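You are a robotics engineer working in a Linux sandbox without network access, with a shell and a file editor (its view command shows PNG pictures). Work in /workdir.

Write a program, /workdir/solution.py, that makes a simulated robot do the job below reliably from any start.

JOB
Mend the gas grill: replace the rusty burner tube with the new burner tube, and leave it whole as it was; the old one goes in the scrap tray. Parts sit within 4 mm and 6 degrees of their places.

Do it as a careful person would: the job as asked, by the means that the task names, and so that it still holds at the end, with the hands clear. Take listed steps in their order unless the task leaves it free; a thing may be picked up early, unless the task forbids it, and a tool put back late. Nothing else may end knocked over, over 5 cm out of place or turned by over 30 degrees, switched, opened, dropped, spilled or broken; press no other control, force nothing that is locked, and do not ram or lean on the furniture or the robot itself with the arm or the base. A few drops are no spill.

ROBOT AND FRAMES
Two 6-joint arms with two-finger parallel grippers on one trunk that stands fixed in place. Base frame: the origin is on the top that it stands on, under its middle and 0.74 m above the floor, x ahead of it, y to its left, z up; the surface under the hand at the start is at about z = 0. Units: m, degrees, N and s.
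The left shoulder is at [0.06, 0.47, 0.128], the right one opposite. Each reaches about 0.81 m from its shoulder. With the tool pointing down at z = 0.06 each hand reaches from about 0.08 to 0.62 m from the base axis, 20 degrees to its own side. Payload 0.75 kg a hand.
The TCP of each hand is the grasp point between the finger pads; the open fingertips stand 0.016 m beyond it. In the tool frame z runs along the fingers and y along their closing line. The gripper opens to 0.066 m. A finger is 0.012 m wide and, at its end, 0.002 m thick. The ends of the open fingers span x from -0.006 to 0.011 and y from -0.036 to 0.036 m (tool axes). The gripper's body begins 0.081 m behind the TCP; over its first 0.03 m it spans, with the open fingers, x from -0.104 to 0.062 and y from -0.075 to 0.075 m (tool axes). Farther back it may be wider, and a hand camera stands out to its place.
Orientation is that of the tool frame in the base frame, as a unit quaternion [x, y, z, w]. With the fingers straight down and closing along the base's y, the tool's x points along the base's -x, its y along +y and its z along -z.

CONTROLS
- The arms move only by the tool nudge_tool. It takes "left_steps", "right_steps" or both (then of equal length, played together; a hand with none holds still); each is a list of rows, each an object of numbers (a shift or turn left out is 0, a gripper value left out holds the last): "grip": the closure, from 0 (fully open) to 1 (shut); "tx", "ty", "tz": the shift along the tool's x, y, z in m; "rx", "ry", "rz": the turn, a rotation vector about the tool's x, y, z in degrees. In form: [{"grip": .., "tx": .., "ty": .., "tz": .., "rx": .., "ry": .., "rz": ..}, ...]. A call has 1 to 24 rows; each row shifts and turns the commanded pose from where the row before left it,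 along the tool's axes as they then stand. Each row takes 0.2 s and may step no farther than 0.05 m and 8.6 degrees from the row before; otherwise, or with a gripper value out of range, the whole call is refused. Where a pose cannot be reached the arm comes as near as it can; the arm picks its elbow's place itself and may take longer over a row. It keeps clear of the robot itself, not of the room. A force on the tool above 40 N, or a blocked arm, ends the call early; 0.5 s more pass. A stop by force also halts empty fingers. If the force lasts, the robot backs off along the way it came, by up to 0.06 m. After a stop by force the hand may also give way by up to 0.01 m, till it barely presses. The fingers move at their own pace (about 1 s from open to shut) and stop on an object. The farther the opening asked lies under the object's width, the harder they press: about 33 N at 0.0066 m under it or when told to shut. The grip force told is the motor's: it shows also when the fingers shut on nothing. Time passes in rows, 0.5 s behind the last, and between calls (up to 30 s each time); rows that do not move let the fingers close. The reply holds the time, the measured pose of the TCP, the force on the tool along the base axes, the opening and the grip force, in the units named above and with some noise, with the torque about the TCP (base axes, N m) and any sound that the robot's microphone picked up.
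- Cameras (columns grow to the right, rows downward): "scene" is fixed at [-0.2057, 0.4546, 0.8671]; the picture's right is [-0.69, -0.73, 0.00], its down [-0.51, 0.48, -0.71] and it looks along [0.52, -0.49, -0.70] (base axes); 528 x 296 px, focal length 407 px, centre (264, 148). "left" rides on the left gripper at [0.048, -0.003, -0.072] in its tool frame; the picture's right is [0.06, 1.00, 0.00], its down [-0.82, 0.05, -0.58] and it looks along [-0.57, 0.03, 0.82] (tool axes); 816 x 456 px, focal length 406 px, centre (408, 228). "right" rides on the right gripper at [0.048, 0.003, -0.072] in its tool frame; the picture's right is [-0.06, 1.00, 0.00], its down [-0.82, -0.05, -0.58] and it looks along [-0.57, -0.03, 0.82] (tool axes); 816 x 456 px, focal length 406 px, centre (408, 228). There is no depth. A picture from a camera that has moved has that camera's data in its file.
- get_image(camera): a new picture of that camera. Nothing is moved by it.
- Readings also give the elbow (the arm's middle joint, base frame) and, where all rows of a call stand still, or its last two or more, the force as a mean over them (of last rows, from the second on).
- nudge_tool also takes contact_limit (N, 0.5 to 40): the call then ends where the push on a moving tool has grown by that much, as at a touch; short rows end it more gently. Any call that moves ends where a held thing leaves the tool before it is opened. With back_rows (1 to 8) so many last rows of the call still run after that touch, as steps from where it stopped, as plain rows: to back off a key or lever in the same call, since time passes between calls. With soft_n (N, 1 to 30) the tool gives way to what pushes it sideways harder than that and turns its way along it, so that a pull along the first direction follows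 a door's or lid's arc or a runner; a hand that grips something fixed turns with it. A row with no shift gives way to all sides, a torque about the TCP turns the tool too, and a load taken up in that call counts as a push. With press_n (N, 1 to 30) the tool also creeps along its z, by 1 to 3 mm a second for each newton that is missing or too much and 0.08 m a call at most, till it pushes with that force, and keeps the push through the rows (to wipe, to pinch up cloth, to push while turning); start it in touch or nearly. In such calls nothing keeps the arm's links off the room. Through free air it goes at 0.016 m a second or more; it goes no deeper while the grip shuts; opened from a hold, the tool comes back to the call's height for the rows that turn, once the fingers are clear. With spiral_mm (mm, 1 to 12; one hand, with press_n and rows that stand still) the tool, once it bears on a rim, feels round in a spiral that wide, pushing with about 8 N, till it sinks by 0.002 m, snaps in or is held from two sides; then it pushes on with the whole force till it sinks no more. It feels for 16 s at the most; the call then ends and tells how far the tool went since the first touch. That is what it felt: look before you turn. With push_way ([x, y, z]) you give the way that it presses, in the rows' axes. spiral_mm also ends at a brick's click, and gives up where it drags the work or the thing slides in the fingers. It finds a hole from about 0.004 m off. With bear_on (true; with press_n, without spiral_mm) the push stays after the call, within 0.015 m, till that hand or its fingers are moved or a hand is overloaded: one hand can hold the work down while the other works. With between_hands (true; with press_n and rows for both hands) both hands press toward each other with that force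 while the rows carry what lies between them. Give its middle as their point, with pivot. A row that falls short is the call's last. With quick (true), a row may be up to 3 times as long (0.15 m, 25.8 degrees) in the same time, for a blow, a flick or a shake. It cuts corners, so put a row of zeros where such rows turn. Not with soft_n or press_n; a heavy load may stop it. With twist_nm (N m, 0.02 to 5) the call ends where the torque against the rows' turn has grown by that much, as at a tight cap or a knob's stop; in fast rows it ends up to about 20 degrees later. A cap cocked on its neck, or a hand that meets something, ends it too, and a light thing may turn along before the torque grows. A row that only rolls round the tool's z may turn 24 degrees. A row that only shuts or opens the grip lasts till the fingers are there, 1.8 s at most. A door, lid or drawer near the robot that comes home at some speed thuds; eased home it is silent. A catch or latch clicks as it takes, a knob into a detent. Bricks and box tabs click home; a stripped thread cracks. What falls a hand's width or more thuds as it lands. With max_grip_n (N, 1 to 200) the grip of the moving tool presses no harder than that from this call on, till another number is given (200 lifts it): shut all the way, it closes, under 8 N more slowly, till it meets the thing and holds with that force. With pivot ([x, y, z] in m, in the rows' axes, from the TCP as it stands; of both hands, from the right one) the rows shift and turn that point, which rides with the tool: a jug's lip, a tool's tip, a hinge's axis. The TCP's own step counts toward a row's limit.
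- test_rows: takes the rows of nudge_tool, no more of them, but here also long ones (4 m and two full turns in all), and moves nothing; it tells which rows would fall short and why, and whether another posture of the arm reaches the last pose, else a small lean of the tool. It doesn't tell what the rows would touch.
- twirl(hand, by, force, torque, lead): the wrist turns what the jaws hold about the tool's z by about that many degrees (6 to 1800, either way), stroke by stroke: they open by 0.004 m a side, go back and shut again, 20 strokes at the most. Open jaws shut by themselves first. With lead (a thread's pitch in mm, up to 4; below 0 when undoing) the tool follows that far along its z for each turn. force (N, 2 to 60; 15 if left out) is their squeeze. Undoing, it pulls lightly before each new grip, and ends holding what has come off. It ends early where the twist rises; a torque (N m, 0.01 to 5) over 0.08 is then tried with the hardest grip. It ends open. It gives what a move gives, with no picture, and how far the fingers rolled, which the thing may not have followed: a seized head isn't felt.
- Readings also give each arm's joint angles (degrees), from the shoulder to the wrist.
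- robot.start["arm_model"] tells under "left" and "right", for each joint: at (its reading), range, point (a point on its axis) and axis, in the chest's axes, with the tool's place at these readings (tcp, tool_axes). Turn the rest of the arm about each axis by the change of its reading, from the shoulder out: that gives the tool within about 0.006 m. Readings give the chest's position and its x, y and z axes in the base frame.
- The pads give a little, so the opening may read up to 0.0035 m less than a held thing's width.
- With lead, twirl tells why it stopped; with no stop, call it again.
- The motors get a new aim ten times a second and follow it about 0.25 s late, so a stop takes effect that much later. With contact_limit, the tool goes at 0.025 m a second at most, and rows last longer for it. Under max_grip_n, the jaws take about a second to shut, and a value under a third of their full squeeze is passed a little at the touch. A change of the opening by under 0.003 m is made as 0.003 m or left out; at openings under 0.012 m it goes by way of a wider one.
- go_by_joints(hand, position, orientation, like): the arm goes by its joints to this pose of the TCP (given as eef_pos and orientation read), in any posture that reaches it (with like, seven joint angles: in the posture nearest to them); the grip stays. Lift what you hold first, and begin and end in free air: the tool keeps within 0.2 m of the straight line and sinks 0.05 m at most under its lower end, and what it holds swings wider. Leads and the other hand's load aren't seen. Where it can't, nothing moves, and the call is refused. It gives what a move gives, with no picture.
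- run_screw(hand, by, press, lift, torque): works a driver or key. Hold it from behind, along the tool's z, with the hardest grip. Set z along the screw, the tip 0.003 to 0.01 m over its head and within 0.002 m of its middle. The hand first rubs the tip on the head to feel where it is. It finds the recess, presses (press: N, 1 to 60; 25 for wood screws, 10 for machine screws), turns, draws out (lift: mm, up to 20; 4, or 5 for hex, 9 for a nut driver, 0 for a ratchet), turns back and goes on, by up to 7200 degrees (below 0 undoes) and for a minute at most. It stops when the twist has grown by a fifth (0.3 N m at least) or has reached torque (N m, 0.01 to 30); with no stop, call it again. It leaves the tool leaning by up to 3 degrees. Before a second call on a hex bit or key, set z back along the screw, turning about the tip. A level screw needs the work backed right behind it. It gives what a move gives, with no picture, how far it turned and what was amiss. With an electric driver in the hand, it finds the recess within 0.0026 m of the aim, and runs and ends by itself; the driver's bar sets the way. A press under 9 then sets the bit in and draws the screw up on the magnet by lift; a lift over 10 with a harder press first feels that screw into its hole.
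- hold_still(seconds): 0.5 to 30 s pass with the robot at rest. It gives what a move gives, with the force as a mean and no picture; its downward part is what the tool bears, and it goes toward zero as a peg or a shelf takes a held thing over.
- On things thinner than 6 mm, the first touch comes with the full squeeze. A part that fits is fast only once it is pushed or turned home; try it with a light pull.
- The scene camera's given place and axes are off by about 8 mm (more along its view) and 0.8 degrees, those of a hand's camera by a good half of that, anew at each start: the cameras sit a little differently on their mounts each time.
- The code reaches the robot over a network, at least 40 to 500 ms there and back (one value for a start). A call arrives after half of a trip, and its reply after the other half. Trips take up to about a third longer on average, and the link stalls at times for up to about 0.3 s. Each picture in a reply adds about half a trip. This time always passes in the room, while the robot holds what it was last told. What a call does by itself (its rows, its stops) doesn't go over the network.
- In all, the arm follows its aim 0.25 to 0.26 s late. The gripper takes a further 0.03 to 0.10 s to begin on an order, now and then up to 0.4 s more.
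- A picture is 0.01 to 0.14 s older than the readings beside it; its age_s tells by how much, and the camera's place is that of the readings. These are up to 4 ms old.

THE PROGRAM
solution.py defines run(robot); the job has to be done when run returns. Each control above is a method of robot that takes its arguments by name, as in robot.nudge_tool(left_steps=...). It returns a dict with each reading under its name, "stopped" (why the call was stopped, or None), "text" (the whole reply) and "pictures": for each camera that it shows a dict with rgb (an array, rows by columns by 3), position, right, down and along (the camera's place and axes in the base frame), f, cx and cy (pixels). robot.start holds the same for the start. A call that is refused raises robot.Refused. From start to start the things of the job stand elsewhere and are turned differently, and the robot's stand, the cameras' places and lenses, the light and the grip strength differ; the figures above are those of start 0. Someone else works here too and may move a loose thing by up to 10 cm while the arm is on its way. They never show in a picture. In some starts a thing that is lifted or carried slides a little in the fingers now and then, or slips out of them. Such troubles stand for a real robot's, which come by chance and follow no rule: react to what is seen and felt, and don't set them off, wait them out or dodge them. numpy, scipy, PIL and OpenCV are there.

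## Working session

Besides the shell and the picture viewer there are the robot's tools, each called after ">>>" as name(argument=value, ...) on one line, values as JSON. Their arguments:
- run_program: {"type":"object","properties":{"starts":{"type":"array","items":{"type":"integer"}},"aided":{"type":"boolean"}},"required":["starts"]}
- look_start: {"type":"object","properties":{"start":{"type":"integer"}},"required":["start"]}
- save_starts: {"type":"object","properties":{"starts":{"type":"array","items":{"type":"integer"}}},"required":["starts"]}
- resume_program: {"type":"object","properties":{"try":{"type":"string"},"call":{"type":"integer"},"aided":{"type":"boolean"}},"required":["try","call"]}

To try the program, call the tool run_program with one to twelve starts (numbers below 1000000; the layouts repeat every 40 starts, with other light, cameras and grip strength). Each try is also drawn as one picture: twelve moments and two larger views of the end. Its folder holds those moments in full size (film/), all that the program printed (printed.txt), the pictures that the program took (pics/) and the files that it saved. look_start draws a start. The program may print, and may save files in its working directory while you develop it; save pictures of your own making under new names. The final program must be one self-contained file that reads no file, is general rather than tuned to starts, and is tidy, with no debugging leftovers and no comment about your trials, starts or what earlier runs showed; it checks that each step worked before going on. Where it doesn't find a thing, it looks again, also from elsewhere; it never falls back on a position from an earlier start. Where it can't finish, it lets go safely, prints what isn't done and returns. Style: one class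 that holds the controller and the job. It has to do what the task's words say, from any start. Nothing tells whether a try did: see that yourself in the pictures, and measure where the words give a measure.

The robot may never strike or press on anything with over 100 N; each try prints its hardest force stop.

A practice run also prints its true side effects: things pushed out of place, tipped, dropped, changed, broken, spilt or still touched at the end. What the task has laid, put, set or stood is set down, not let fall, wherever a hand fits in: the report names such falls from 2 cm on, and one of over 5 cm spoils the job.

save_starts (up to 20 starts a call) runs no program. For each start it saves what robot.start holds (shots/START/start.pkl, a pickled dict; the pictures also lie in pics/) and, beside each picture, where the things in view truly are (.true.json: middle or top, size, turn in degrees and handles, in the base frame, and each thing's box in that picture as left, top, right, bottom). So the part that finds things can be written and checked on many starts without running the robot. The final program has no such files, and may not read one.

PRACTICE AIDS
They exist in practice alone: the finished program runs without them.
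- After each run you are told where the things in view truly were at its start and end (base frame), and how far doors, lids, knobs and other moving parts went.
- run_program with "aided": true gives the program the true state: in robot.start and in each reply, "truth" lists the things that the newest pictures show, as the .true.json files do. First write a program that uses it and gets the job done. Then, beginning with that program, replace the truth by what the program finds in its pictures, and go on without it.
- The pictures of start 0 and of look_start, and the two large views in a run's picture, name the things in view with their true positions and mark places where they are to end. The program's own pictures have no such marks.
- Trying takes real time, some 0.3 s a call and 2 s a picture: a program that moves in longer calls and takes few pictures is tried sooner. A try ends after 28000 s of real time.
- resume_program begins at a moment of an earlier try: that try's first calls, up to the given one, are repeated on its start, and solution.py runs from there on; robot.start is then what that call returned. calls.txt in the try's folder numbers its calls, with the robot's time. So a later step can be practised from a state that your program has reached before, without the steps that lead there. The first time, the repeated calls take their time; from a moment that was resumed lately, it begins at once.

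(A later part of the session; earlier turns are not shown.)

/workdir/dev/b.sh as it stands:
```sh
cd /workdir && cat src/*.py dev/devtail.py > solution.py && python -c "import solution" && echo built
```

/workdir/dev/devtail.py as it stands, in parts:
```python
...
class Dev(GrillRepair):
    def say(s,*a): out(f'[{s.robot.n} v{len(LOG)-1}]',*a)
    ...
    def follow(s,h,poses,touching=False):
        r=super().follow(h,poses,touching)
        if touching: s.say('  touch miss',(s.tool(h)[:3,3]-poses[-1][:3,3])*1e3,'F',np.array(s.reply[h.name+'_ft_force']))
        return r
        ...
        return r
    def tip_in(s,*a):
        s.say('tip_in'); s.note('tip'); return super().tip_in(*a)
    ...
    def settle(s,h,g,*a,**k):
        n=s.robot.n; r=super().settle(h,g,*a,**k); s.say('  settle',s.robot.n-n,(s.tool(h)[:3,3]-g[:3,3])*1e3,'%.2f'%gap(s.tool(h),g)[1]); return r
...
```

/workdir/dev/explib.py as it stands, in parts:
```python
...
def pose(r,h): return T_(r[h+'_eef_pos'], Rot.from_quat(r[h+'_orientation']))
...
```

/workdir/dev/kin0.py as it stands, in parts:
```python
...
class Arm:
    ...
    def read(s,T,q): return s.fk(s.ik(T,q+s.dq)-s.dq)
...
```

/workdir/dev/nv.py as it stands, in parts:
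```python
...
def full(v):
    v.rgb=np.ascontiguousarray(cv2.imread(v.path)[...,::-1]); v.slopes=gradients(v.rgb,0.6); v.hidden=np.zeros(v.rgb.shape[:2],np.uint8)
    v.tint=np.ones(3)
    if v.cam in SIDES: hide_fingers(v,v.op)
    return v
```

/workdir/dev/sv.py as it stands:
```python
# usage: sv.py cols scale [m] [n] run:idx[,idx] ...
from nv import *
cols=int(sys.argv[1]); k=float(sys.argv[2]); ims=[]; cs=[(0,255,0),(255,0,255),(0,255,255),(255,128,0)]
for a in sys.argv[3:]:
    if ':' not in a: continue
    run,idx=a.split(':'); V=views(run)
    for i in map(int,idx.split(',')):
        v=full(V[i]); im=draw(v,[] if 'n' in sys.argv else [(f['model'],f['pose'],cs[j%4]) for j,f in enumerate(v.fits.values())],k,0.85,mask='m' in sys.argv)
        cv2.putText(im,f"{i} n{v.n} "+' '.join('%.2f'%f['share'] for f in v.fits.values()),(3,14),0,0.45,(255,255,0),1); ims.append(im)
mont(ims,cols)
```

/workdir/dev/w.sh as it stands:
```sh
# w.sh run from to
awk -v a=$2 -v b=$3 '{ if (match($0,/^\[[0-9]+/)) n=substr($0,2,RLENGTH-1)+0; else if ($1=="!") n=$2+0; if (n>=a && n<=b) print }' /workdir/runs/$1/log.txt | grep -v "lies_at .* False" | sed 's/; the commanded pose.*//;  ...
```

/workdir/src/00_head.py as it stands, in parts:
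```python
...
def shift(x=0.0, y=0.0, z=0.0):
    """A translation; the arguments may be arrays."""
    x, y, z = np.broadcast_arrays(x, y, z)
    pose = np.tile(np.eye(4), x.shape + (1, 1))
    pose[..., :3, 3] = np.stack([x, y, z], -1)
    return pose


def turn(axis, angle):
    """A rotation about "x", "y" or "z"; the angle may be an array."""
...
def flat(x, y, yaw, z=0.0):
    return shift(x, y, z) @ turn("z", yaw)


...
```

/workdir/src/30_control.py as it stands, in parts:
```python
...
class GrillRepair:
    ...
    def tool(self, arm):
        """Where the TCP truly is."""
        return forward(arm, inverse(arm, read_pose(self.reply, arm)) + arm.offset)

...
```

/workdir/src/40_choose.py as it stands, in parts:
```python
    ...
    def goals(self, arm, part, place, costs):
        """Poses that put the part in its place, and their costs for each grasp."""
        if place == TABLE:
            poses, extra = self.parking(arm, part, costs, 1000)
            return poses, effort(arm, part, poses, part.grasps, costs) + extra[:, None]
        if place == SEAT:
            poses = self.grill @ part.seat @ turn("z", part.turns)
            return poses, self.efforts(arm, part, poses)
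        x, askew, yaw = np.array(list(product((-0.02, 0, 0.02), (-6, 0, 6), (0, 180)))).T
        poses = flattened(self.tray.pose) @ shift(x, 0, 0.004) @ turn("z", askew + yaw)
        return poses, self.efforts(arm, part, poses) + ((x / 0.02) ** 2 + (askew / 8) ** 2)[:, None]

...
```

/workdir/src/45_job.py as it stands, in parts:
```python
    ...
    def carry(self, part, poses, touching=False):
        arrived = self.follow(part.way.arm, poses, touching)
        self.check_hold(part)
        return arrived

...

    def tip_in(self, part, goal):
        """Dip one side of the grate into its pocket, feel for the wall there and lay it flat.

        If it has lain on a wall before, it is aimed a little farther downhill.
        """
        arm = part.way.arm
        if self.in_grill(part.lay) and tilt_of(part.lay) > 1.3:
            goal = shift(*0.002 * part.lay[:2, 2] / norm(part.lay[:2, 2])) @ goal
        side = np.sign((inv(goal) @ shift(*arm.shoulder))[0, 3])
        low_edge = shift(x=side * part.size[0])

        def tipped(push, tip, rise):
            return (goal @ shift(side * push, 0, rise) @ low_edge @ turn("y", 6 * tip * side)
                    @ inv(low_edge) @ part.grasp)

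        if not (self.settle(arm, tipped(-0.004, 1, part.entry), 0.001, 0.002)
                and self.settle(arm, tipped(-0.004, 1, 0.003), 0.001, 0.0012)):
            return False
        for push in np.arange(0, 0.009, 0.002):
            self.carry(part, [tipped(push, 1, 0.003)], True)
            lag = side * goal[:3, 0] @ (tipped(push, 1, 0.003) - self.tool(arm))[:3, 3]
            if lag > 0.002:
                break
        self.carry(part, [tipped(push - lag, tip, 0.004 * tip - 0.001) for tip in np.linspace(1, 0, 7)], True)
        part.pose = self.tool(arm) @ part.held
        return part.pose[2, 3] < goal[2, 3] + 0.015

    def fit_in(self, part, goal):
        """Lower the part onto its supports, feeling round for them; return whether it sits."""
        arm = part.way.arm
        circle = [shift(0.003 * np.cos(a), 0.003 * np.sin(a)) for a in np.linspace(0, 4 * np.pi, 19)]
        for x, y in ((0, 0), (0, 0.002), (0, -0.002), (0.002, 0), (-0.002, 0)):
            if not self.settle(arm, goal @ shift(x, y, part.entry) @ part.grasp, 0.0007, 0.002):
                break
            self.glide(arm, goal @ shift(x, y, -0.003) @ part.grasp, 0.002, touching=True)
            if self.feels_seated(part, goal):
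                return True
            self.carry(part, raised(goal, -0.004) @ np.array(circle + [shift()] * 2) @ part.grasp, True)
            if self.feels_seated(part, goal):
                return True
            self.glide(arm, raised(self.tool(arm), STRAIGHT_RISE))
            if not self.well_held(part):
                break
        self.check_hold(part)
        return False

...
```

```bash
cd /workdir; grep -h "  !" runs/020_*/log.txt | cut -c1-200; bash dev/w.sh 020_start99 120 160 190; echo; bash dev/w.sh 020_start104 90 125 190;  bash dev/w.sh 020_start94 185 200 190; grep -c . runs/020_start94/log.txt
```

```text
   ! 103 nudge_tool stopped in row 9 (left hand): the held thing left the tool; the commanded pose is now the measured one ['stopped in row 9 (left hand): the held thing left the tool; the commanded p
   ! 253 nudge_tool stopped in row 22 (left hand): the held thing left the tool; the commanded pose is now the measured one ['stopped in row 22 (left hand): the held thing left the tool; the commanded
   ! 352 nudge_tool stopped in row 8 (left hand): the held thing left the tool; the commanded pose is now the measured one ['stopped in row 8 (left hand): the held thing left the tool; the commanded p
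   ! 81 nudge_tool stopped in row 7 (left hand): the held thing left the tool; the commanded pose is now the measured one ['stopped in row 7 (left hand): the held thing left the tool; the commanded po
   ! 201 nudge_tool stopped in row 11 (right hand): the held thing left the tool; the commanded pose is now the measured one ['stopped in row 11 (right hand): the held thing left the tool; the command
   ! 270 nudge_tool stopped in row 14 (left hand): the held thing left the tool; the commanded pose is now the measured one ['stopped in row 14 (left hand): the held thing left the tool; the commanded
[120 v29] touch miss [-0. -0.1 1.5] F [ 0.8 1.3 -3.7]
[124 v30] recognise heat shield True 0.80/70 (0.208 -0.219 0.001 yaw -60 tilt 0.3) [-0.2 -2. 0.7 -0.4 0.1 -0.3] TRUE err [1.9 0.5 0.5] yaw -0 tilt 0
[124 v30] lies_at heat shield table True 
[124 v30] PLAN rusty tube tray -> tray right 2.8 (+90 p18 r0 y0) (0.351 -0.384 0.004 yaw -90 tilt 0.0)
[124 v30] PLAN rusty tube tray -> tray right 2.8 (+90 p18 r0 y0) (0.351 -0.384 0.004 yaw -90 tilt 0.0)
[128 v31] recognise rusty tube True 0.87/117 (0.430 0.035 0.048 yaw -52 tilt 0.4) [ 0.5 -1.7 1.6 -0.4 0.2 -0. ] TRUE err [2.3 0.5 2.6] yaw 0 tilt 0
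[131 v32] recognise rusty tube True 0.85/157 (0.431 0.036 0.046 yaw -52 tilt 0.5) [-0. 1.2 -1.3 -0.1 -0.1 -0. ] TRUE err [3.2 1.3 1.3] yaw 0 tilt 0
[133 v32] settle 2 [-0.7 -0.5 3.9] 0.26
[139 v32] settle 6 [-0.2 -0.7 -5.8] 0.29
[139 v32] grip False 0.85/157 op 0.0416
[140 v32] touch miss [0.4 0.9 0.6] F [1.4 3. 0.2]
[143 v32] PLAN rusty tube tray -> tray right 4.8 (+90 p18 r0 y0) (0.351 -0.384 0.004 yaw -90 tilt 0.0)
[145 v33] recognise rusty tube True 0.84/109 (0.430 0.035 0.048 yaw -52 tilt 0.5) [-0.1 -1.7 1.7 0.1 0.2 -0.1] TRUE err [1.9 0.2 3. ] yaw 0 tilt 0
[148 v34] recognise rusty tube True 0.86/159 (0.431 0.037 0.046 yaw -52 tilt 0.6) [-0.1 2. -1.8 0.2 0.3 0.1] TRUE err [3.4 1.5 1.1] yaw 0 tilt 0
[152 v34] settle 4 [0.8 0.6 3.6] 0.36
[153 v34] settle 1 [ 0.3 -0.5 -0.1] 0.19
[154 v34] grip True 0.86/159 op 0.0211
[155 v35] in hand 0.78/142 op 0.0211 slide [ 0.6 0.9 1. 0.3 -0.3 -0.1] skew 0.0 at [ 1. -0.2 0.2 -0.2 0.2 -0.1] F [ 0.4 -1. 1.7] TRUE err [3.8 1.1 1.2] yaw 0 tilt 0
[158 v36] in hand 0.80/146 op 0.0211 slide [ 0.1 -0.1 0. -0.1 -0.3 -0. ] skew 0.0 at [ -2.3 -2.2 114.8 7.3 1.7 0.3] F [-1.2 -1.3 -3.3] TRUE err [4. 1.1 1. ] yaw -0 tilt 8

[92 v24] recognise heat shield True 0.94/117 (0.459 0.134 0.076 yaw -57 tilt 0.2) [ 0.7 -1.2 1.4 -0.2 0. -0. ] TRUE err [-3.2 -2.4 1.4] yaw -0 tilt 0
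[95 v25] recognise heat shield True 0.95/133 (0.459 0.134 0.076 yaw -57 tilt 0.1) [ 0. -0.1 -0.3 0.1 -0.1 -0. ] TRUE err [-3.2 -2.4 1. ] yaw -0 tilt 0
[97 v25] settle 2 [ 0.6 0.3 -1.5] 0.19
[99 v25] settle 2 [-0.8 -0.3 -0.1] 0.37
[100 v25] grip True 0.95/133 op 0.0556
[101 v26] in hand 0.93/128 op 0.0556 slide [-0. 0.6 0.1 0.2 0. 0.1] skew 0.0 at [ 1. -1.1 1.2 -0.1 -0. -0. ] F [ 1.4 -1.7 0.2] TRUE err [-3.9 -2.6 1.2] yaw -0 tilt 0
 ! 103 nudge_tool stopped in row 9 (left hand): the held thing left the tool
[104 v26] touch miss [-0.5 0.2 0.2] F [ 2.1 -2.3 0. ]
[108 v27] recognise heat shield True 0.93/111 (0.458 0.133 0.077 yaw -57 tilt 0.2) [-0.3 -0.7 0.4 -0.1 -0. 0.2] TRUE err [-3.6 -2.7 1.6] yaw -1 tilt 0
[108 v27] PLAN heat shield table -> table left 3.3 (+90 p14 r0 y-1) (0.435 0.575 0.000 yaw -90 tilt 0.0)
[111 v28] recognise heat shield True 0.93/114 (0.459 0.133 0.076 yaw -57 tilt 0.2) [-0. 0.2 -0.2 -0. -0. 0. ] TRUE err [-3.4 -2.5 1.3] yaw -1 tilt 0
[114 v29] recognise heat shield True 0.96/135 (0.459 0.133 0.076 yaw -57 tilt 0.1) [ 0.3 -0.1 -0. 0.1 0.1 -0. ] TRUE err [-3.4 -2.9 1.3] yaw -1 tilt 0
[116 v29] settle 2 [ 0.5 -1.2 1.8] 0.28
[118 v29] settle 2 [ 0.5 -0.8 -0.2] 0.18
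[119 v29] grip True 0.96/135 op 0.0556
[120 v30] in hand 0.93/127 op 0.0556 slide [ 1.1 0.3 -0.1 0.1 -0.2 -0.2] skew 0.0 at [ 0.5 -0.9 -0.2 0. -0.1 -0.1] F [ 0.5 -0.6 0.3] TRUE err [-3.4 -2.5 1. ] yaw -0 tilt 0
[123 v31] in hand 0.93/127 op 0.0556 slide [ 0. -0.1 0. -0.1 0.1 -0. ] skew 0.0 at [ 1. -1.1 68.5 -0.2 0.1 -0.3] F [ 0.3 -1. -4.3] TRUE err [-3.1 -1.9 0.7] yaw -0 tilt 0
[125 v31] settle 2 [0.3 0. 0. ] 0.41
[185 v43] touch miss [ 0.5 -0.3 0.1] F [0.3 0.5 0.7]
[189 v44] recognise rusty tube True 0.91/153 (0.350 -0.284 0.002 yaw -89 tilt 0.6) [ 0.4 0.6 -1.5 -0.6 -0.1 -0.2] TRUE err [-1.4 0. -1.6] yaw 1 tilt 0
[192 v45] recognise scrap tray True 0.93/78 (0.347 -0.283 -0.002 yaw 91 tilt 0.7) [ 0.2 0.1 -1.1 -0.5 0.1 0. ] TRUE err [-2.7 1.9 -1.7] yaw 1 tilt 0
[192 v45] lies_at rusty tube tray True 
[192 v45] PLAN new tube seat -> seat left 3.2 (+90 p18 r0 y0) (0.422 0.160 0.046 yaw -69 tilt 0.5)
[198 v46] recognise new tube True 0.93/111 (0.172 -0.092 -0.000 yaw 96 tilt 0.5) [ 0.7 -3.3 3.1 0.3 0.8 0.5] TRUE err [-0.1 -0.4 -0.2] yaw 1 tilt 0
184
```

```bash
cd /workdir; ls runs/020_start99 | head -20; sed -n 130,141p runs/020_start99/calls.txt | cut -c1-300; cat runs/020_*/log.txt | grep "settle" | awk '{print $4}' | sort | uniq -c;  cat runs/020_*/log.txt | grep "settle 6" | cut -c1-80 | head -70
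```

```text
calls.txt
film
film.png
log.pkl
log.txt
pics
printed.txt
solution.py
state.pkl
130 270.7 s nudge_tool
131 270.9 s get_image
132 273.1 s hold_still
133 274.4 s nudge_tool
134 277.1 s nudge_tool
135 278.5 s nudge_tool
136 279.8 s nudge_tool
137 281.3 s nudge_tool
138 282.9 s nudge_tool
139 284.4 s nudge_tool
140 285.7 s nudge_tool
141 286.6 s nudge_tool
     32 1
    185 2
     82 3
     31 4
     12 5
     10 6
      3 7
[191 v44]   settle 6 [ 0.4  0.  -0.3] 0.08
[289 v66]   settle 6 [ 0.1 -0.5  0.4] 0.29
[398 v88]   settle 6 [-0.1  0.1  1.8] 0.18
[73 v18]   settle 6 [ 0.3  1.1 -1.1] 0.08
[110 v25]   settle 6 [0.2 0.5 0.5] 0.11
[310 v65]   settle 6 [-0.1 -0.4  2.2] 0.35
[355 v72]   settle 6 [-0.  -0.2  2.1] 0.41
[144 v32]   settle 6 [-0.5 -0.3  0.5] 0.07
[139 v32]   settle 6 [-0.2 -0.7 -5.8] 0.29
[213 v46]   settle 6 [0.3 0.5 0. ] 0.31
```

```bash
cd /workdir; python - <<'EOF'
def rep(a,b,cnt=1):
    global s
    assert s.count(a)>=1,(a)
    if cnt==1: assert s.count(a)==1,(a,s.count(a))
    s=s.replace(a,b)
p='src/40_choose.py'; s=open(p).read()
rep('''            poses = self.grill @ part.seat @ turn("z", part.turns)
''','''            poses = (self.grill @ part.seat)[None]
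''')
open(p,'w').write(s)
p='src/45_job.py'; s=open(p).read()
a=s.index('    def tip_in('); b=s.index('    def fit_in(')
s=s[:a]+'''    def tip_in(self, part, goal):
        """Dip a corner of the grate into its pocket, feel for the two walls there and lay it flat."""
        arm = part.way.arm
        side = np.sign((inv(goal) @ shift(*arm.shoulder))[:2, 3])
        corner, push = shift(*side * part.size[:2]), np.full(2, -0.004)

        def tipped(tip, rise):
            return (goal @ shift(*side * push, rise) @ corner @ turn("y", 5.5 * tip * side[0])
                    @ turn("x", -3 * tip * side[1]) @ inv(corner) @ part.grasp)

        if not (self.settle(arm, tipped(1, part.entry), 0.001, 0.002)
                and self.settle(arm, tipped(1, 0.003), 0.0012, 0.0012)):
            return False
        for axis, farthest in enumerate((0.009, 0.007)):
            for push[axis] in np.arange(0, farthest, 0.002):
                self.carry(part, [tipped(1, 0.003)], True)
                lag = side[axis] * goal[:3, axis] @ (tipped(1, 0.003) - self.tool(arm))[:3, 3]
                if lag > 0.0022:
                    break
            push[axis] -= lag - 0.001
        self.carry(part, [tipped(tip, 0.004 * tip - 0.001) for tip in np.linspace(1, 0, 8)], True)
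        part.pose = self.tool(arm) @ part.held
        return part.pose[2, 3] < goal[2, 3] + 0.015

'''+s[b:]
open(p,'w').write(s)
p='dev/devtail.py'; s=open(p).read()
rep('''        if touching: s.say('  touch miss',(s.tool(h)[:3,3]-poses[-1][:3,3])*1e3,'F',np.array(s.reply[h.name+'_ft_force']))''',
'''        if touching: R=s.grill[:3,:3].T; s.say('  touch miss(grill axes)',R@(s.tool(h)[:3,3]-poses[-1][:3,3])*1e3,np.degrees(R@Rotation.from_matrix(s.tool(h)[:3,:3]@poses[-1][:3,:3].T).as_rotvec()),'F',R@np.array(s.reply[h.name+'_ft_force']))''')
open(p,'w').write(s)
EOF
bash dev/b.sh; cd dev; (python p4.py 0 $(seq 0 19) > o0.txt 2>&1 &  python p4.py 1 $(seq 20 39) > o1.txt 2>&1; wait); grep -c BAD o0.txt o1.txt; grep -ho "... BAD[^ ]* [^ ]* [^ ]*" o0.txt o1.txt
```

```text
built
o0.txt:0
o1.txt:2
hea BAD(0.15 -0.09 -15)as:l36
hea BAD(0.05 0.17 165)as:l57
```

>>> run_program(starts=[106,107,108,110,111,113,115,116,117,118,119,109], aided=true)

```text
start 106: the program ran to its end; ended at 674 s after 360 calls; force stops 0; side effects: none; picture: runs/021_start106/film.png
truly, at the start (base frame, m): gas grill middle [0.347, 0.231, 0.064], turned -104.0 degrees; burner tube middle [0.389, 0.307, 0.058], turned -104.0 degrees; heat shield middle [0.385, 0.308, 0.088], turned -104.0 degrees; grill grate middle [0.385, 0.308, 0.116], turned -104.0 degrees; burner tube middle [0.376, -0.075, 0.013], turned 101.0 degrees; heat shield middle [0.344, 0.145, 0.088], turned -104.0 degrees; grill grate middle [0.344, 0.145, 0.116], turned -104.0 degrees; rusty burner tube middle [0.348, 0.144, 0.058], turned -104.0 degrees; scrap tray top [0.35, -0.285, 0.004], turned -90.0 degrees; scrap tray middle [0.35, -0.285, 0.014], turned -90.0 degrees; leaflet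 middle [0.639, -0.346, 0.133], turned -100.0 degrees
truly, at the end (base frame, m): gas grill middle [0.347, 0.231, 0.064], turned -104.0 degrees; burner tube middle [0.389, 0.307, 0.058], turned -104.0 degrees; heat shield middle [0.385, 0.308, 0.088], turned -104.0 degrees; grill grate middle [0.385, 0.308, 0.116], turned -104.0 degrees; burner tube middle [0.349, 0.144, 0.058], turned -105.0 degrees; heat shield middle [0.345, 0.145, 0.088], turned -104.0 degrees; grill grate middle [0.344, 0.147, 0.116], turned -104.0 degrees; rusty burner tube middle [0.348, -0.282, 0.017], turned 90.0 degrees; scrap tray top [0.35, -0.285, 0.004], turned -90.0 degrees; scrap tray middle [0.35, -0.285, 0.014], turned -90.0 degrees; leaflet middle [0.639, -0.346, 0.133], turned -100.0 degrees
DONE calls 360 views 80 t 673.9 real 559 cpu 52 | !267:stopped in row 9 (left h, 339:tip

start 107: the program ran to its end; ended at 880 s after 395 calls; force stops 0; side effects: none; picture: runs/021_start107/film.png
truly, at the start (base frame, m): gas grill middle [0.347, 0.185, 0.064], turned -115.0 degrees; burner tube middle [0.403, 0.252, 0.058], turned -115.0 degrees; heat shield middle [0.4, 0.253, 0.088], turned -115.0 degrees; grill grate middle [0.4, 0.253, 0.116], turned -115.0 degrees; burner tube middle [0.43, -0.118, 0.013], turned -98.0 degrees; heat shield middle [0.328, 0.101, 0.088], turned -115.0 degrees; grill grate middle [0.328, 0.101, 0.116], turned -115.0 degrees; rusty burner tube middle [0.331, 0.1, 0.058], turned -115.0 degrees; scrap tray top [0.35, -0.285, 0.004], turned -90.0 degrees; scrap tray middle [0.35, -0.285, 0.014], turned -90.0 degrees
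truly, at the end (base frame, m): gas grill middle [0.347, 0.185, 0.064], turned -115.0 degrees; heat shield middle [0.4, 0.253, 0.088], turned -115.0 degrees; grill grate middle [0.4, 0.253, 0.116], turned -115.0 degrees; burner tube middle [0.33, 0.1, 0.058], turned -115.0 degrees; heat shield middle [0.329, 0.101, 0.088], turned -115.0 degrees; grill grate middle [0.327, 0.103, 0.116], turned -115.0 degrees; rusty burner tube middle [0.352, -0.279, 0.017], turned 90.0 degrees; scrap tray top [0.35, -0.285, 0.004], turned -90.0 degrees; scrap tray middle [0.35, -0.285, 0.014], turned -90.0 degrees
DONE calls 395 views 89 t 879.5 real 656 cpu 56 | !83:stopped in row 21 (left , 191:unseen new, !278:stopped in row 11 (left , 341:retreat gra, !342:stopped in row 11 (left , 376:tip

start 108: the program ran to its end; ended at 607 s after 312 calls; force stops 0; side effects: none; picture: runs/021_start108/film.png
truly, at the start (base frame, m): gas grill middle [0.305, 0.126, 0.064], turned -85.0 degrees; burner tube middle [0.319, 0.212, 0.058], turned -85.0 degrees; heat shield middle [0.315, 0.211, 0.088], turned -85.0 degrees; grill grate middle [0.315, 0.211, 0.116], turned -85.0 degrees; burner tube middle [0.443, -0.235, 0.013], turned 116.0 degrees; heat shield middle [0.331, 0.044, 0.088], turned -85.0 degrees; grill grate middle [0.331, 0.044, 0.116], turned -85.0 degrees; rusty burner tube middle [0.335, 0.044, 0.058], turned -85.0 degrees; scrap tray top [0.35, -0.385, 0.004], turned -90.0 degrees; scrap tray middle [0.35, -0.385, 0.014], turned -90.0 degrees; leaflet middle [0.695, -0.29, 0.133], turned -91.0 degrees
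truly, at the end (base frame, m): gas grill middle [0.305, 0.126, 0.064], turned -85.0 degrees; burner tube middle [0.319, 0.211, 0.058], turned -85.0 degrees; heat shield middle [0.315, 0.211, 0.088], turned -85.0 degrees; grill grate middle [0.315, 0.211, 0.116], turned -85.0 degrees; burner tube middle [0.336, 0.044, 0.058], turned -84.0 degrees; heat shield middle [0.332, 0.044, 0.088], turned -84.0 degrees; grill grate middle [0.33, 0.043, 0.116], turned -85.0 degrees; rusty burner tube middle [0.347, -0.378, 0.017], turned -90.0 degrees; scrap tray top [0.35, -0.385, 0.004], turned -90.0 degrees; scrap tray middle [0.35, -0.385, 0.014], turned -90.0 degrees
DONE calls 312 views 62 t 606.5 real 484 cpu 30 | 287:tip

start 110: the program ran to its end; ended at 650 s after 330 calls; force stops 0; side effects: none; picture: runs/021_start110/film.png
truly, at the start (base frame, m): gas grill middle [0.38, 0.138, 0.064], turned -124.0 degrees; burner tube middle [0.445, 0.195, 0.058], turned -124.0 degrees; heat shield middle [0.442, 0.197, 0.088], turned -124.0 degrees; grill grate middle [0.442, 0.197, 0.116], turned -124.0 degrees; burner tube middle [0.181, -0.244, 0.013], turned -104.0 degrees; heat shield middle [0.348, 0.058, 0.088], turned -124.0 degrees; grill grate middle [0.348, 0.058, 0.116], turned -124.0 degrees; rusty burner tube middle [0.351, 0.056, 0.058], turned -124.0 degrees; scrap tray top [0.35, -0.385, 0.004], turned -90.0 degrees; scrap tray middle [0.35, -0.385, 0.014], turned -90.0 degrees
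truly, at the end (base frame, m): gas grill middle [0.38, 0.138, 0.064], turned -124.0 degrees; burner tube middle [0.445, 0.195, 0.058], turned -124.0 degrees; burner tube middle [0.35, 0.055, 0.058], turned -124.0 degrees; heat shield middle [0.348, 0.059, 0.088], turned -124.0 degrees; grill grate middle [0.347, 0.06, 0.116], turned -124.0 degrees; rusty burner tube middle [0.345, -0.382, 0.017], turned 90.0 degrees; scrap tray top [0.35, -0.385, 0.004], turned -90.0 degrees; scrap tray middle [0.35, -0.385, 0.014], turned -90.0 degrees; leaflet middle [0.65, -0.428, 0.133], turned -86.0 degrees
DONE calls 330 views 71 t 649.8 real 535 cpu 35 | 242:moved gra, 270:tip, 314:tip

start 111: the program ran to its end; ended at 1091 s after 499 calls; force stops 0; side effects: none; picture: runs/021_start111/film.png
truly, at the start (base frame, m): gas grill middle [0.361, 0.198, 0.064], turned -81.0 degrees; burner tube middle [0.37, 0.284, 0.058], turned -81.0 degrees; heat shield middle [0.366, 0.283, 0.088], turned -81.0 degrees; grill grate middle [0.366, 0.283, 0.116], turned -81.0 degrees; burner tube middle [0.3, -0.111, 0.013], turned -101.0 degrees; heat shield middle [0.391, 0.117, 0.088], turned -81.0 degrees; grill grate middle [0.391, 0.117, 0.116], turned -81.0 degrees; rusty burner tube middle [0.395, 0.118, 0.058], turned -81.0 degrees; scrap tray middle [0.25, -0.285, 0.014], turned -90.0 degrees; leaflet middle [0.565, -0.278, 0.133], turned -94.0 degrees
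truly, at the end (base frame, m): gas grill middle [0.361, 0.198, 0.064], turned -81.0 degrees; burner tube middle [0.37, 0.284, 0.058], turned -81.0 degrees; heat shield middle [0.366, 0.284, 0.088], turned -81.0 degrees; grill grate middle [0.369, 0.254, 0.091], turned -82.0 degrees; burner tube middle [0.395, 0.117, 0.058], turned -81.0 degrees; heat shield middle [0.392, 0.119, 0.088], turned -81.0 degrees; grill grate middle [0.384, 0.166, 0.073], turned -81.0 degrees; rusty burner tube middle [0.246, -0.283, 0.017], turned -89.0 degrees; scrap tray middle [0.25, -0.285, 0.014], turned -90.0 degrees; leaflet middle [0.565, -0.278, 0.133], turned -94.0 degrees
FAIL Stuck('the grate is nowhere to be seen') calls 499 views 119 t 1090.4 real 834 cpu 101 | 302:tip, 323:unseen gra, 329:unseen gra, 332:unseen gra, 336:unseen gra, 341:unseen gra, 344:unseen gra, 347:unseen gra, 350:unseen gra, 355:unseen gra, 364:unseen gra, 372:unseen gra, 375:unseen gra, 379:unseen gra, 383:unseen gra, 386:unseen gra, 389:unseen gra, 392:unseen gra, 397:unseen gra, 403:unseen gra, 409:unseen gra, 412:unseen gra, 416:unseen gra, 420:unseen gra, 423:unseen gra, 426:unseen gra, 429:unseen gra, 434:unseen gra, 448:blind gra, 451:blind gra, !454:stopped in row 15 (left , 459:

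start 113: the program ran to its end; ended at 574 s after 289 calls; force stops 0; side effects: none; picture: runs/021_start113/film.png
truly, at the start (base frame, m): gas grill middle [0.27, 0.074, 0.064], turned -99.0 degrees; burner tube middle [0.306, 0.154, 0.058], turned -99.0 degrees; heat shield middle [0.302, 0.154, 0.088], turned -99.0 degrees; grill grate middle [0.302, 0.154, 0.116], turned -99.0 degrees; burner tube middle [0.396, -0.21, 0.013], turned -88.0 degrees; heat shield middle [0.275, -0.011, 0.088], turned -99.0 degrees; grill grate middle [0.275, -0.011, 0.116], turned -99.0 degrees; rusty burner tube middle [0.279, -0.012, 0.058], turned -99.0 degrees; scrap tray top [0.316, -0.356, 0.004], turned 79.0 degrees; scrap tray middle [0.316, -0.356, 0.014], turned 79.0 degrees
truly, at the end (base frame, m): gas grill middle [0.27, 0.074, 0.064], turned -99.0 degrees; burner tube middle [0.306, 0.154, 0.058], turned -99.0 degrees; heat shield middle [0.302, 0.154, 0.088], turned -99.0 degrees; grill grate middle [0.302, 0.154, 0.116], turned -99.0 degrees; burner tube middle [0.279, -0.011, 0.058], turned -99.0 degrees; heat shield middle [0.274, -0.012, 0.088], turned -99.0 degrees; grill grate middle [0.273, -0.012, 0.116], turned -99.0 degrees; rusty burner tube middle [0.318, -0.356, 0.017], turned -100.0 degrees; scrap tray top [0.316, -0.356, 0.004], turned 79.0 degrees; scrap tray middle [0.316, -0.356, 0.014], turned 79.0 degrees; leaflet middle [0.624, -0.464, 0.133], turned -93.0 degrees
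DONE calls 289 views 64 t 574.1 real 464 cpu 32 | !90:right hand out of reach,, 159:moved new, 269:tip

start 115: the program ran to its end; ended at 594 s after 337 calls; force stops 0; side effects: none; picture: runs/021_start115/film.png
truly, at the start (base frame, m): gas grill middle [0.299, 0.097, 0.064], turned -132.0 degrees; burner tube middle [0.371, 0.145, 0.058], turned -132.0 degrees; heat shield middle [0.368, 0.148, 0.088], turned -132.0 degrees; grill grate middle [0.368, 0.148, 0.116], turned -132.0 degrees; burner tube middle [0.299, -0.298, 0.013], turned -89.0 degrees; heat shield middle [0.257, 0.023, 0.088], turned -132.0 degrees; grill grate middle [0.257, 0.023, 0.116], turned -132.0 degrees; rusty burner tube middle [0.26, 0.02, 0.058], turned -132.0 degrees; scrap tray top [0.35, -0.485, 0.004], turned -90.0 degrees; scrap tray middle [0.35, -0.485, 0.014], turned -90.0 degrees
truly, at the end (base frame, m): gas grill middle [0.299, 0.097, 0.064], turned -132.0 degrees; burner tube middle [0.371, 0.145, 0.058], turned -132.0 degrees; heat shield middle [0.368, 0.148, 0.088], turned -132.0 degrees; grill grate middle [0.368, 0.148, 0.116], turned -132.0 degrees; burner tube middle [0.259, 0.02, 0.058], turned -132.0 degrees; heat shield middle [0.257, 0.023, 0.088], turned -132.0 degrees; grill grate middle [0.255, 0.024, 0.116], turned -132.0 degrees; rusty burner tube middle [0.347, -0.484, 0.017], turned 89.0 degrees; scrap tray top [0.35, -0.485, 0.004], turned -90.0 degrees; scrap tray middle [0.35, -0.485, 0.014], turned -90.0 degrees; leaflet middle [0.674, -0.472, 0.133], turned -99.0 degrees
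DONE calls 337 views 71 t 594.2 real 505 cpu 35 | 277:tip, 319:tip

start 116: the program ran to its end; ended at 718 s after 307 calls; force stops 0; side effects: none; picture: runs/021_start116/film.png
truly, at the start (base frame, m): gas grill middle [0.303, 0.017, 0.064], turned -135.0 degrees; burner tube middle [0.378, 0.061, 0.058], turned -135.0 degrees; heat shield middle [0.375, 0.064, 0.088], turned -135.0 degrees; grill grate middle [0.375, 0.064, 0.116], turned -135.0 degrees; burner tube middle [0.338, -0.34, 0.013], turned -88.0 degrees; heat shield middle [0.257, -0.055, 0.088], turned -135.0 degrees; grill grate middle [0.257, -0.055, 0.116], turned -135.0 degrees; rusty burner tube middle [0.26, -0.058, 0.058], turned -135.0 degrees; scrap tray top [0.35, -0.435, 0.004], turned -90.0 degrees; scrap tray middle [0.35, -0.435, 0.014], turned -90.0 degrees; leaflet middle [0.645, -0.523, 0.133], turned -89.0 degrees
truly, at the end (base frame, m): gas grill middle [0.303, 0.017, 0.064], turned -135.0 degrees; burner tube middle [0.378, 0.061, 0.058], turned -135.0 degrees; heat shield middle [0.375, 0.064, 0.088], turned -135.0 degrees; grill grate middle [0.375, 0.064, 0.116], turned -135.0 degrees; burner tube middle [0.26, -0.057, 0.058], turned -135.0 degrees; heat shield middle [0.258, -0.055, 0.088], turned -135.0 degrees; grill grate middle [0.257, -0.057, 0.116], turned -135.0 degrees; rusty burner tube middle [0.35, -0.434, 0.017], turned 90.0 degrees; scrap tray top [0.35, -0.435, 0.004], turned -90.0 degrees; scrap tray middle [0.35, -0.435, 0.014], turned -90.0 degrees; leaflet middle [0.645, -0.523, 0.133], turned -89.0 degrees
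DONE calls 307 views 65 t 717.6 real 530 cpu 35 | 170:unseen new, 286:tip

start 117: the program ran to its end; ended at 556 s after 281 calls; force stops 0; side effects: none; picture: runs/021_start117/film.png
truly, at the start (base frame, m): gas grill middle [0.3, 0.066, 0.064], turned -117.0 degrees; burner tube middle [0.358, 0.13, 0.058], turned -117.0 degrees; heat shield middle [0.355, 0.132, 0.088], turned -117.0 degrees; grill grate middle [0.355, 0.132, 0.116], turned -117.0 degrees; burner tube middle [0.363, -0.225, 0.013], turned -88.0 degrees; heat shield middle [0.278, -0.017, 0.088], turned -117.0 degrees; grill grate middle [0.278, -0.017, 0.116], turned -117.0 degrees; rusty burner tube middle [0.281, -0.019, 0.058], turned -117.0 degrees; scrap tray top [0.35, -0.335, 0.004], turned -90.0 degrees; scrap tray middle [0.35, -0.335, 0.014], turned -90.0 degrees
truly, at the end (base frame, m): gas grill middle [0.3, 0.066, 0.064], turned -117.0 degrees; burner tube middle [0.358, 0.13, 0.058], turned -117.0 degrees; heat shield middle [0.355, 0.132, 0.088], turned -117.0 degrees; grill grate middle [0.355, 0.132, 0.116], turned -117.0 degrees; burner tube middle [0.281, -0.018, 0.058], turned -117.0 degrees; heat shield middle [0.278, -0.018, 0.088], turned -117.0 degrees; grill grate middle [0.276, -0.017, 0.116], turned -117.0 degrees; rusty burner tube middle [0.348, -0.329, 0.017], turned -90.0 degrees; scrap tray top [0.35, -0.335, 0.004], turned -90.0 degrees; scrap tray middle [0.35, -0.335, 0.014], turned -90.0 degrees
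DONE calls 281 views 62 t 556.1 real 445 cpu 32 | 260:tip

start 118: the program ran to its end; ended at 561 s after 304 calls; force stops 0; side effects: none; picture: runs/021_start118/film.png
truly, at the start (base frame, m): gas grill middle [0.361, 0.085, 0.064], turned -59.0 degrees; burner tube middle [0.337, 0.169, 0.058], turned -59.0 degrees; heat shield middle [0.333, 0.167, 0.088], turned -59.0 degrees; grill grate middle [0.333, 0.167, 0.116], turned -59.0 degrees; burner tube middle [0.35, -0.248, 0.013], turned -74.0 degrees; heat shield middle [0.419, 0.022, 0.088], turned -59.0 degrees; grill grate middle [0.419, 0.022, 0.116], turned -59.0 degrees; rusty burner tube middle [0.423, 0.024, 0.058], turned -59.0 degrees; scrap tray top [0.35, -0.435, 0.004], turned -90.0 degrees; scrap tray middle [0.35, -0.435, 0.014], turned -90.0 degrees
truly, at the end (base frame, m): gas grill middle [0.361, 0.085, 0.064], turned -59.0 degrees; burner tube middle [0.337, 0.169, 0.058], turned -59.0 degrees; heat shield middle [0.333, 0.167, 0.088], turned -59.0 degrees; grill grate middle [0.333, 0.167, 0.116], turned -59.0 degrees; burner tube middle [0.423, 0.026, 0.058], turned -59.0 degrees; heat shield middle [0.42, 0.023, 0.088], turned -59.0 degrees; grill grate middle [0.418, 0.023, 0.116], turned -59.0 degrees; rusty burner tube middle [0.349, -0.434, 0.017], turned -90.0 degrees; scrap tray top [0.35, -0.435, 0.004], turned -90.0 degrees; scrap tray middle [0.35, -0.435, 0.014], turned -90.0 degrees; leaflet middle [0.68, -0.453, 0.133], turned -94.0 degrees
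DONE calls 304 views 65 t 561.1 real 468 cpu 34 | 282:tip

start 119: the program ran to its end; ended at 535 s after 287 calls; force stops 0; side effects: none; picture: runs/021_start119/film.png
truly, at the start (base frame, m): gas grill middle [0.287, 0.061, 0.064], turned -59.0 degrees; burner tube middle [0.262, 0.145, 0.058], turned -59.0 degrees; heat shield middle [0.259, 0.143, 0.088], turned -59.0 degrees; grill grate middle [0.259, 0.143, 0.116], turned -59.0 degrees; burner tube middle [0.302, -0.278, 0.013], turned 86.0 degrees; heat shield middle [0.346, -0.001, 0.088], turned -59.0 degrees; grill grate middle [0.346, -0.001, 0.116], turned -59.0 degrees; rusty burner tube middle [0.349, 0.001, 0.058], turned -59.0 degrees; scrap tray top [0.331, -0.454, 0.004], turned -93.0 degrees; scrap tray middle [0.331, -0.454, 0.014], turned -93.0 degrees; leaflet middle [0.62, -0.466, 0.133], turned -93.0 degrees
truly, at the end (base frame, m): gas grill middle [0.287, 0.061, 0.064], turned -59.0 degrees; burner tube middle [0.262, 0.145, 0.058], turned -59.0 degrees; heat shield middle [0.259, 0.143, 0.088], turned -59.0 degrees; grill grate middle [0.259, 0.143, 0.116], turned -59.0 degrees; burner tube middle [0.35, 0.0, 0.058], turned -59.0 degrees; heat shield middle [0.346, 0.0, 0.088], turned -59.0 degrees; grill grate middle [0.343, -0.001, 0.116], turned -59.0 degrees; rusty burner tube middle [0.331, -0.456, 0.017], turned -95.0 degrees; scrap tray top [0.331, -0.454, 0.004], turned -93.0 degrees; scrap tray middle [0.331, -0.454, 0.014], turned -93.0 degrees; leaflet middle [0.62, -0.466, 0.133], turned -93.0 degrees
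DONE calls 287 views 62 t 535.0 real 443 cpu 29 | 265:tip

start 109: the program ran to its end; ended at 611 s after 304 calls; force stops 0; side effects: none; picture: runs/021_start109/film.png
truly, at the start (base frame, m): gas grill middle [0.354, -0.04, 0.064], turned -110.0 degrees; burner tube middle [0.404, 0.031, 0.058], turned -110.0 degrees; heat shield middle [0.4, 0.033, 0.088], turned -110.0 degrees; grill grate middle [0.4, 0.033, 0.116], turned -110.0 degrees; burner tube middle [0.371, -0.363, 0.013], turned -101.0 degrees; heat shield middle [0.342, -0.125, 0.088], turned -110.0 degrees; grill grate middle [0.342, -0.125, 0.116], turned -110.0 degrees; rusty burner tube middle [0.346, -0.126, 0.058], turned -110.0 degrees; scrap tray top [0.35, -0.485, 0.004], turned -90.0 degrees; scrap tray middle [0.35, -0.485, 0.014], turned -90.0 degrees; leaflet middle [0.64, -0.54, 0.133], turned -88.0 degrees
truly, at the end (base frame, m): gas grill middle [0.354, -0.04, 0.064], turned -110.0 degrees; burner tube middle [0.404, 0.031, 0.058], turned -110.0 degrees; heat shield middle [0.4, 0.033, 0.088], turned -110.0 degrees; grill grate middle [0.4, 0.033, 0.116], turned -110.0 degrees; burner tube middle [0.346, -0.126, 0.058], turned -110.0 degrees; heat shield middle [0.343, -0.125, 0.088], turned -110.0 degrees; grill grate middle [0.343, -0.124, 0.116], turned -110.0 degrees; rusty burner tube middle [0.35, -0.486, 0.017], turned -90.0 degrees; scrap tray top [0.35, -0.485, 0.004], turned -90.0 degrees; scrap tray middle [0.35, -0.485, 0.014], turned -90.0 degrees; leaflet middle [0.64, -0.54, 0.133], turned -88.0 degrees
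DONE calls 304 views 67 t 610.5 real 483 cpu 35 | 240:moved gra, 254:drag gra, 284:tip
```

```bash
cd /workdir; bash dev/w.sh 021_start111 280 335 200; echo; bash dev/w.sh 021_start111 434 470 200; echo; bash dev/w.sh 021_start110 262 290 200; echo; bash dev/w.sh 021_start115 270 297 200; cd dev; python sv.py 2 0.9 n 021_start111:68,69,70,71
```

```text
[281 v62] recognise grate True 0.91/138 (0.438 0.574 -0.001 yaw -89 tilt 0.0) [ 0.2 -0.2 -0.1 -0. 0.3 -0. ] TRUE err [ 6.3 -2.6 -1.3] yaw -0 tilt 0
[284 v63] recognise grate True 0.78/92 (0.438 0.575 -0.001 yaw -89 tilt 0.2) [-0.9 -0.5 -0.2 0.1 -0.2 0.1] TRUE err [ 5.7 -1.7 -1.5] yaw -0 tilt 0
[286 v63] settle 2 [1.3 0.4 0.9] 0.34
[287 v63] settle 1 [ 0.4 0.8 -0.6] 0.20
[288 v63] grip True 0.78/92 op 0.0483
[289 v64] in hand 0.84/78 op 0.0483 slide [ 0.2 0.2 1.4 0.2 -0.6 -0.1] skew 0.0 at (0.439 0.577 -0.001 yaw -89 tilt 0.4) F [0.6 0.1 5.2] TRUE err [ 5.6 -0.4 -1.2] yaw -0 tilt 0
[293 v65] in hand 0.77/66 op 0.0473 slide [ 0.1 1.3 1.2 2.6 -0.2 0.2] skew 0.0 at (0.438 0.579 0.144 yaw -89 tilt 2.0) F [ 0.7 0.1 -6. ] TRUE err [ 5.8 -0.2 -1.1] yaw -1 tilt 2
[295 v65] settle 2 [-0.1 -1.8 1. ] 0.27
[298 v66] in hand 0.73/62 op 0.0473 slide [-0. -0.1 0.1 0. 0.1 -0.1] skew 0.0 at [-3.4 1.1 33. 0.5 2.2 -0.8] F [-2.8 3.1 -4.7] TRUE err [-1.3 -0.5 1.2] yaw -1 tilt 2
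[298 v66] grill_stays True 0.73/62 0.42/8 [-0.4 0.1 -0.7 -0. 0.1 0.1]
[300 v66] settle 2 [ 0.6 -0.4 -0.7] 0.14
[302 v67] in hand 0.74/63 op 0.0473 slide [-0. 0. -0.1 0. -0.1 0. ] skew 0.0 at [-1.9 0.2 28.2 -0.3 0.3 0.1] F [ 0.4 -0.8 -2.8] TRUE err [-1.9 -0.8 0.4] yaw -1 tilt 0
[302 v67] tip_in
[305 v67] settle 3 [ 0.6 -0.2 1.8] 0.18
[308 v67] settle 3 [-0. 0.6 -0.6] 0.28
[309 v67] touch miss(grill axes) [ 0.3 -0.6 9.6] [ 0.4 -0.7 -0.5] F [-5.2 -3.1 3.4]
[310 v67] touch miss(grill axes) [3.1 0. 5.6] [ 0.4 -0.8 -0.2] F [ 4.6 1.7 -0.6]
[311 v67] touch miss(grill axes) [ 4. -1.8 1.7] [ 0.1 -0.4 -0.1] F [ 6. 2.6 -1. ]
[312 v67] touch miss(grill axes) [ 3.8 -0. 2. ] [ 0.2 -0.4 -0.1] F [ 9.5 6.1 -3.1]
[313 v67] touch miss(grill axes) [3.1 1.6 3.6] [ 0.4 -0.6 -0.2] F [11.4 7.1 -2.6]
[314 v67] touch miss(grill axes) [2.4 3.6 5. ] [ 0.8 -0.8 -0.2] F [11.1 9.7 -2.3]
[315 v67] touch miss(grill axes) [ 4.5 -0.6 4.3] [ 0.8 -0.9 -0.5] F [ 1.3 -0.2 -2.1]
[315 v67] seat True
[316 v67] touch miss(grill axes) [ 0.4 -0.7 -0.3] [-0.3 0. -0. ] F [ 0.8 0.7 -2.8]
[320 v68] recognise grate True 0.61/51 (0.352 0.190 0.129 yaw -81 tilt 2.5) [-81.5 -24.2 21.9 0.5 4.4 1.4] TRUE err [-31.7 23. 64.9] yaw -0 tilt 28
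[320 v68] PLAN grate seat -> seat left 0.2 (-0 p8 r0 y0) (0.390 0.117 0.107 yaw -82 tilt 1.4)
[323 v69] recognise grate False 0.43/104 
[326 v70] search_grill 0.98/78 0.80/243 [0. 0. 0. 0. 0. 0.] [-1.2 -0.8 -0.4 -0.4 0.6 -0. ]
[329 v71] recognise grate False 0.83/144 
[332 v72] recognise grate False 0.82/182 

[434 v101] recognise grate False 0.72/71 
[437 v102] recognise grate True 0.67/47 (0.336 0.338 0.109 yaw -82 tilt 0.7) [-4.4 -1.6 0.9 -0.7 0.2 0.3] TRUE err [-30.2 55.3 2. ] yaw -1 tilt 0
[437 v102] PLAN grate seat -> seat left 0.3 (-0 p8 r0 y0) (0.390 0.117 0.107 yaw -82 tilt 1.4)
[440 v103] recognise grate True 0.45/57 (0.338 0.337 0.107 yaw -82 tilt 0.6) [ 1.4 2. -1.9 0.7 -0.3 0.2] TRUE err [-28.1 54.2 0.2] yaw -1 tilt 0
[443 v104] recognise grate True 0.46/55 (0.338 0.338 0.107 yaw -82 tilt 0.3) [-1. -0.2 -0. 0. 0.2 0.1] TRUE err [-28.4 55.1 0.1] yaw -1 tilt 0
[445 v104] settle 2 [-0.7 -1.1 0.5] 0.42
[446 v104] settle 1 [-0.7 -0.4 -0.3] 0.28
[447 v104] grip True 0.46/55 op 0.0483
[448 v105] in hand 0.50/45 0.44/19 op 0.0483 slide [-0. 0. 0. -0. 0. -0.] skew 0.0 at [-227. -21.1 4.3 -0.4 1. -0.1] F [0.7 0.5 5.6] TRUE err [-27.8 56.5 -0.9] yaw -1 tilt 0
[451 v106] in hand 0.50/45 0.54/23 op 0.0485 slide [-0. 0. 0. -0. 0. -0.] skew 0.0 at [-230.2 -21.2 41.4 -0.9 1.6 0.5] F [ 1.3 -0.9 -5.4] TRUE err [-27.5 48.4 21.1] yaw -1 tilt 21
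[453 v106] settle 2 [-0.2 0.6 1.1] 0.20
 ! 454 nudge_tool stopped in row 15 (left hand): the held thing left the tool
[455 v106] touch miss(grill axes) [0.4 0.6 0.3] [ 0.1 -0.2 0. ] F [-0.2 -0.6 0.3]
[459 v107] recognise grate False 0.37/93 
[462 v108] recognise grate False 0.39/64 
[465 v109] recognise grate False 0.40/74 
[469 v110] recognise grate False 0.37/90 

[264 v61] in hand 0.82/71 op 0.0485 slide [-0. -0.1 0.1 -0. 0. -0. ] skew 0.0 at [-4.8 0.2 31.2 -0.5 1.6 0.5] F [-2.4 4.2 -6. ] TRUE err [-6.5 2.4 0.5] yaw -0 tilt 1
[264 v61] grill_stays True 0.82/71 0.38/8 [-0.9 0.1 -1.3 -0.1 0.1 0.1]
[268 v61] settle 4 [ 0.2 0.4 -0.6] 0.10
[270 v62] in hand 0.85/74 op 0.0485 slide [-0. -0. 0. 0. -0. 0.1] skew 0.0 at [-1.3 -1. 32.3 0.2 -0.1 0. ] F [ 1.6 -3.2 -3.5] TRUE err [-6.3 2.4 0.7] yaw 0 tilt 1
[270 v62] tip_in
[273 v62] settle 3 [ 0.5 0. -0.6] 0.29
[279 v62] settle 6 [-1.9 0.1 -0.1] 0.36
[280 v62] touch miss(grill axes) [ 4.8 -1.5 0.2] [-0.1 -0.1 0.3] F [ 3.5 4.4 -4.1]
[281 v62] touch miss(grill axes) [1.6 0.9 1.6] [ 0.6 -0.2 -0.2] F [ 3.9 8. -2.4]
[282 v62] touch miss(grill axes) [2.8 2.1 2. ] [ 0.9 -0.3 -0.7] F [ 6.7 15.2 -3.7]
[283 v62] touch miss(grill axes) [3.8 3.1 3.5] [ 1.4 -0.4 -1.3] F [ 7.6 18.6 -2.3]
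[284 v62] touch miss(grill axes) [1.2 1.4 6.7] [ 1. -0.5 -0.6] F [-1. -1.2 -0.9]
[284 v62] seat True
[285 v62] touch miss(grill axes) [0. 0.1 0.2] [-0. 0.2 0. ] F [-1.6 -2.8 -5.2]
[289 v63] recognise grate True 0.82/108 (0.339 0.063 0.112 yaw -125 tilt 2.5) [-3. -2. -0.9 -3.1 1.1 -0.3] TRUE err [-5.4 3.3 0.2] yaw 0 tilt 2
[289 v63] PLAN grate seat -> seat left 1.0 (-0 p8 r5 y0) (0.342 0.064 0.107 yaw -124 tilt 1.2)

[270 v60] settle 2 [ 0.3 -0.6 -0.1] 0.33
[272 v61] in hand 0.79/68 op 0.0483 slide [ 0. 0. 0.1 -0.1 0. -0. ] skew 0.0 at [-0.6 1.6 37.9 1.6 0.3 -0.4] F [-1.7 -4.8 -5.5] TRUE err [-1.1 -1.3 0.7] yaw -0 tilt 2
[272 v61] grill_stays True 0.79/68 0.69/127 [-0. 0.7 0.1 0.1 0.1 -0.1]
[275 v61] settle 3 [-1. -0.1 -2.6] 0.25
[277 v62] in hand 0.80/69 op 0.0483 slide [ 0. 0. -0.1 0.1 0. -0.1] skew 0.0 at [ 0.9 0.4 29.6 0.2 0. 0.3] F [-0.5 -1.5 -3.5] TRUE err [-0.7 -0.7 0.4] yaw -1 tilt 1
[277 v62] tip_in
[281 v62] settle 4 [0.6 0.3 1.8] 0.42
[284 v62] settle 3 [ 0.4 -0.3 0.8] 0.33
[285 v62] touch miss(grill axes) [-1.7 4.7 0.7] [-0.1 0.5 -0.5] F [-9.1 -1.4 -2.8]
[286 v62] touch miss(grill axes) [-3.5 5.9 0.9] [-0.2 0.5 -1.1] F [-9.7 -2. -3.4]
[287 v62] touch miss(grill axes) [-1. 1.1 1.6] [-0.2 0.5 -0.6] F [ 1.4 0.7 -5. ]
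[288 v62] touch miss(grill axes) [-0.8 -0.6 2.3] [-0.4 0.3 -0.7] F [ 0.6 -1.3 -3.9]
[289 v62] touch miss(grill axes) [-1.2 -0.7 0.3] [-0.4 0.3 -0.7] F [-6. -2.4 -0.9]
[290 v62] touch miss(grill axes) [-1.1 1.4 0.4] [-0.2 0.1 -0.6] F [-9. -4.2 -4. ]
[291 v62] touch miss(grill axes) [-2.6 1.2 6.1] [-0.7 0.9 -0.7] F [ 4.4 2.7 -0.3]
[291 v62] seat True
[292 v62] touch miss(grill axes) [-0.9 -0.7 0.3] [-0.1 0.4 -0.1] F [-0.7 -1.3 -2.3]
[296 v63] recognise grate True 0.81/99 (0.263 0.016 0.112 yaw -132 tilt 2.5) [ 0.7 -0.3 -1.1 2.7 -1.3 1. ] TRUE err [-1.6 -1.5 -0.1] yaw -1 tilt 2
[296 v63] PLAN grate seat -> seat right 0.7 (+180 p16 r0 y0) (0.254 0.020 0.108 yaw -132 tilt 0.6)
```

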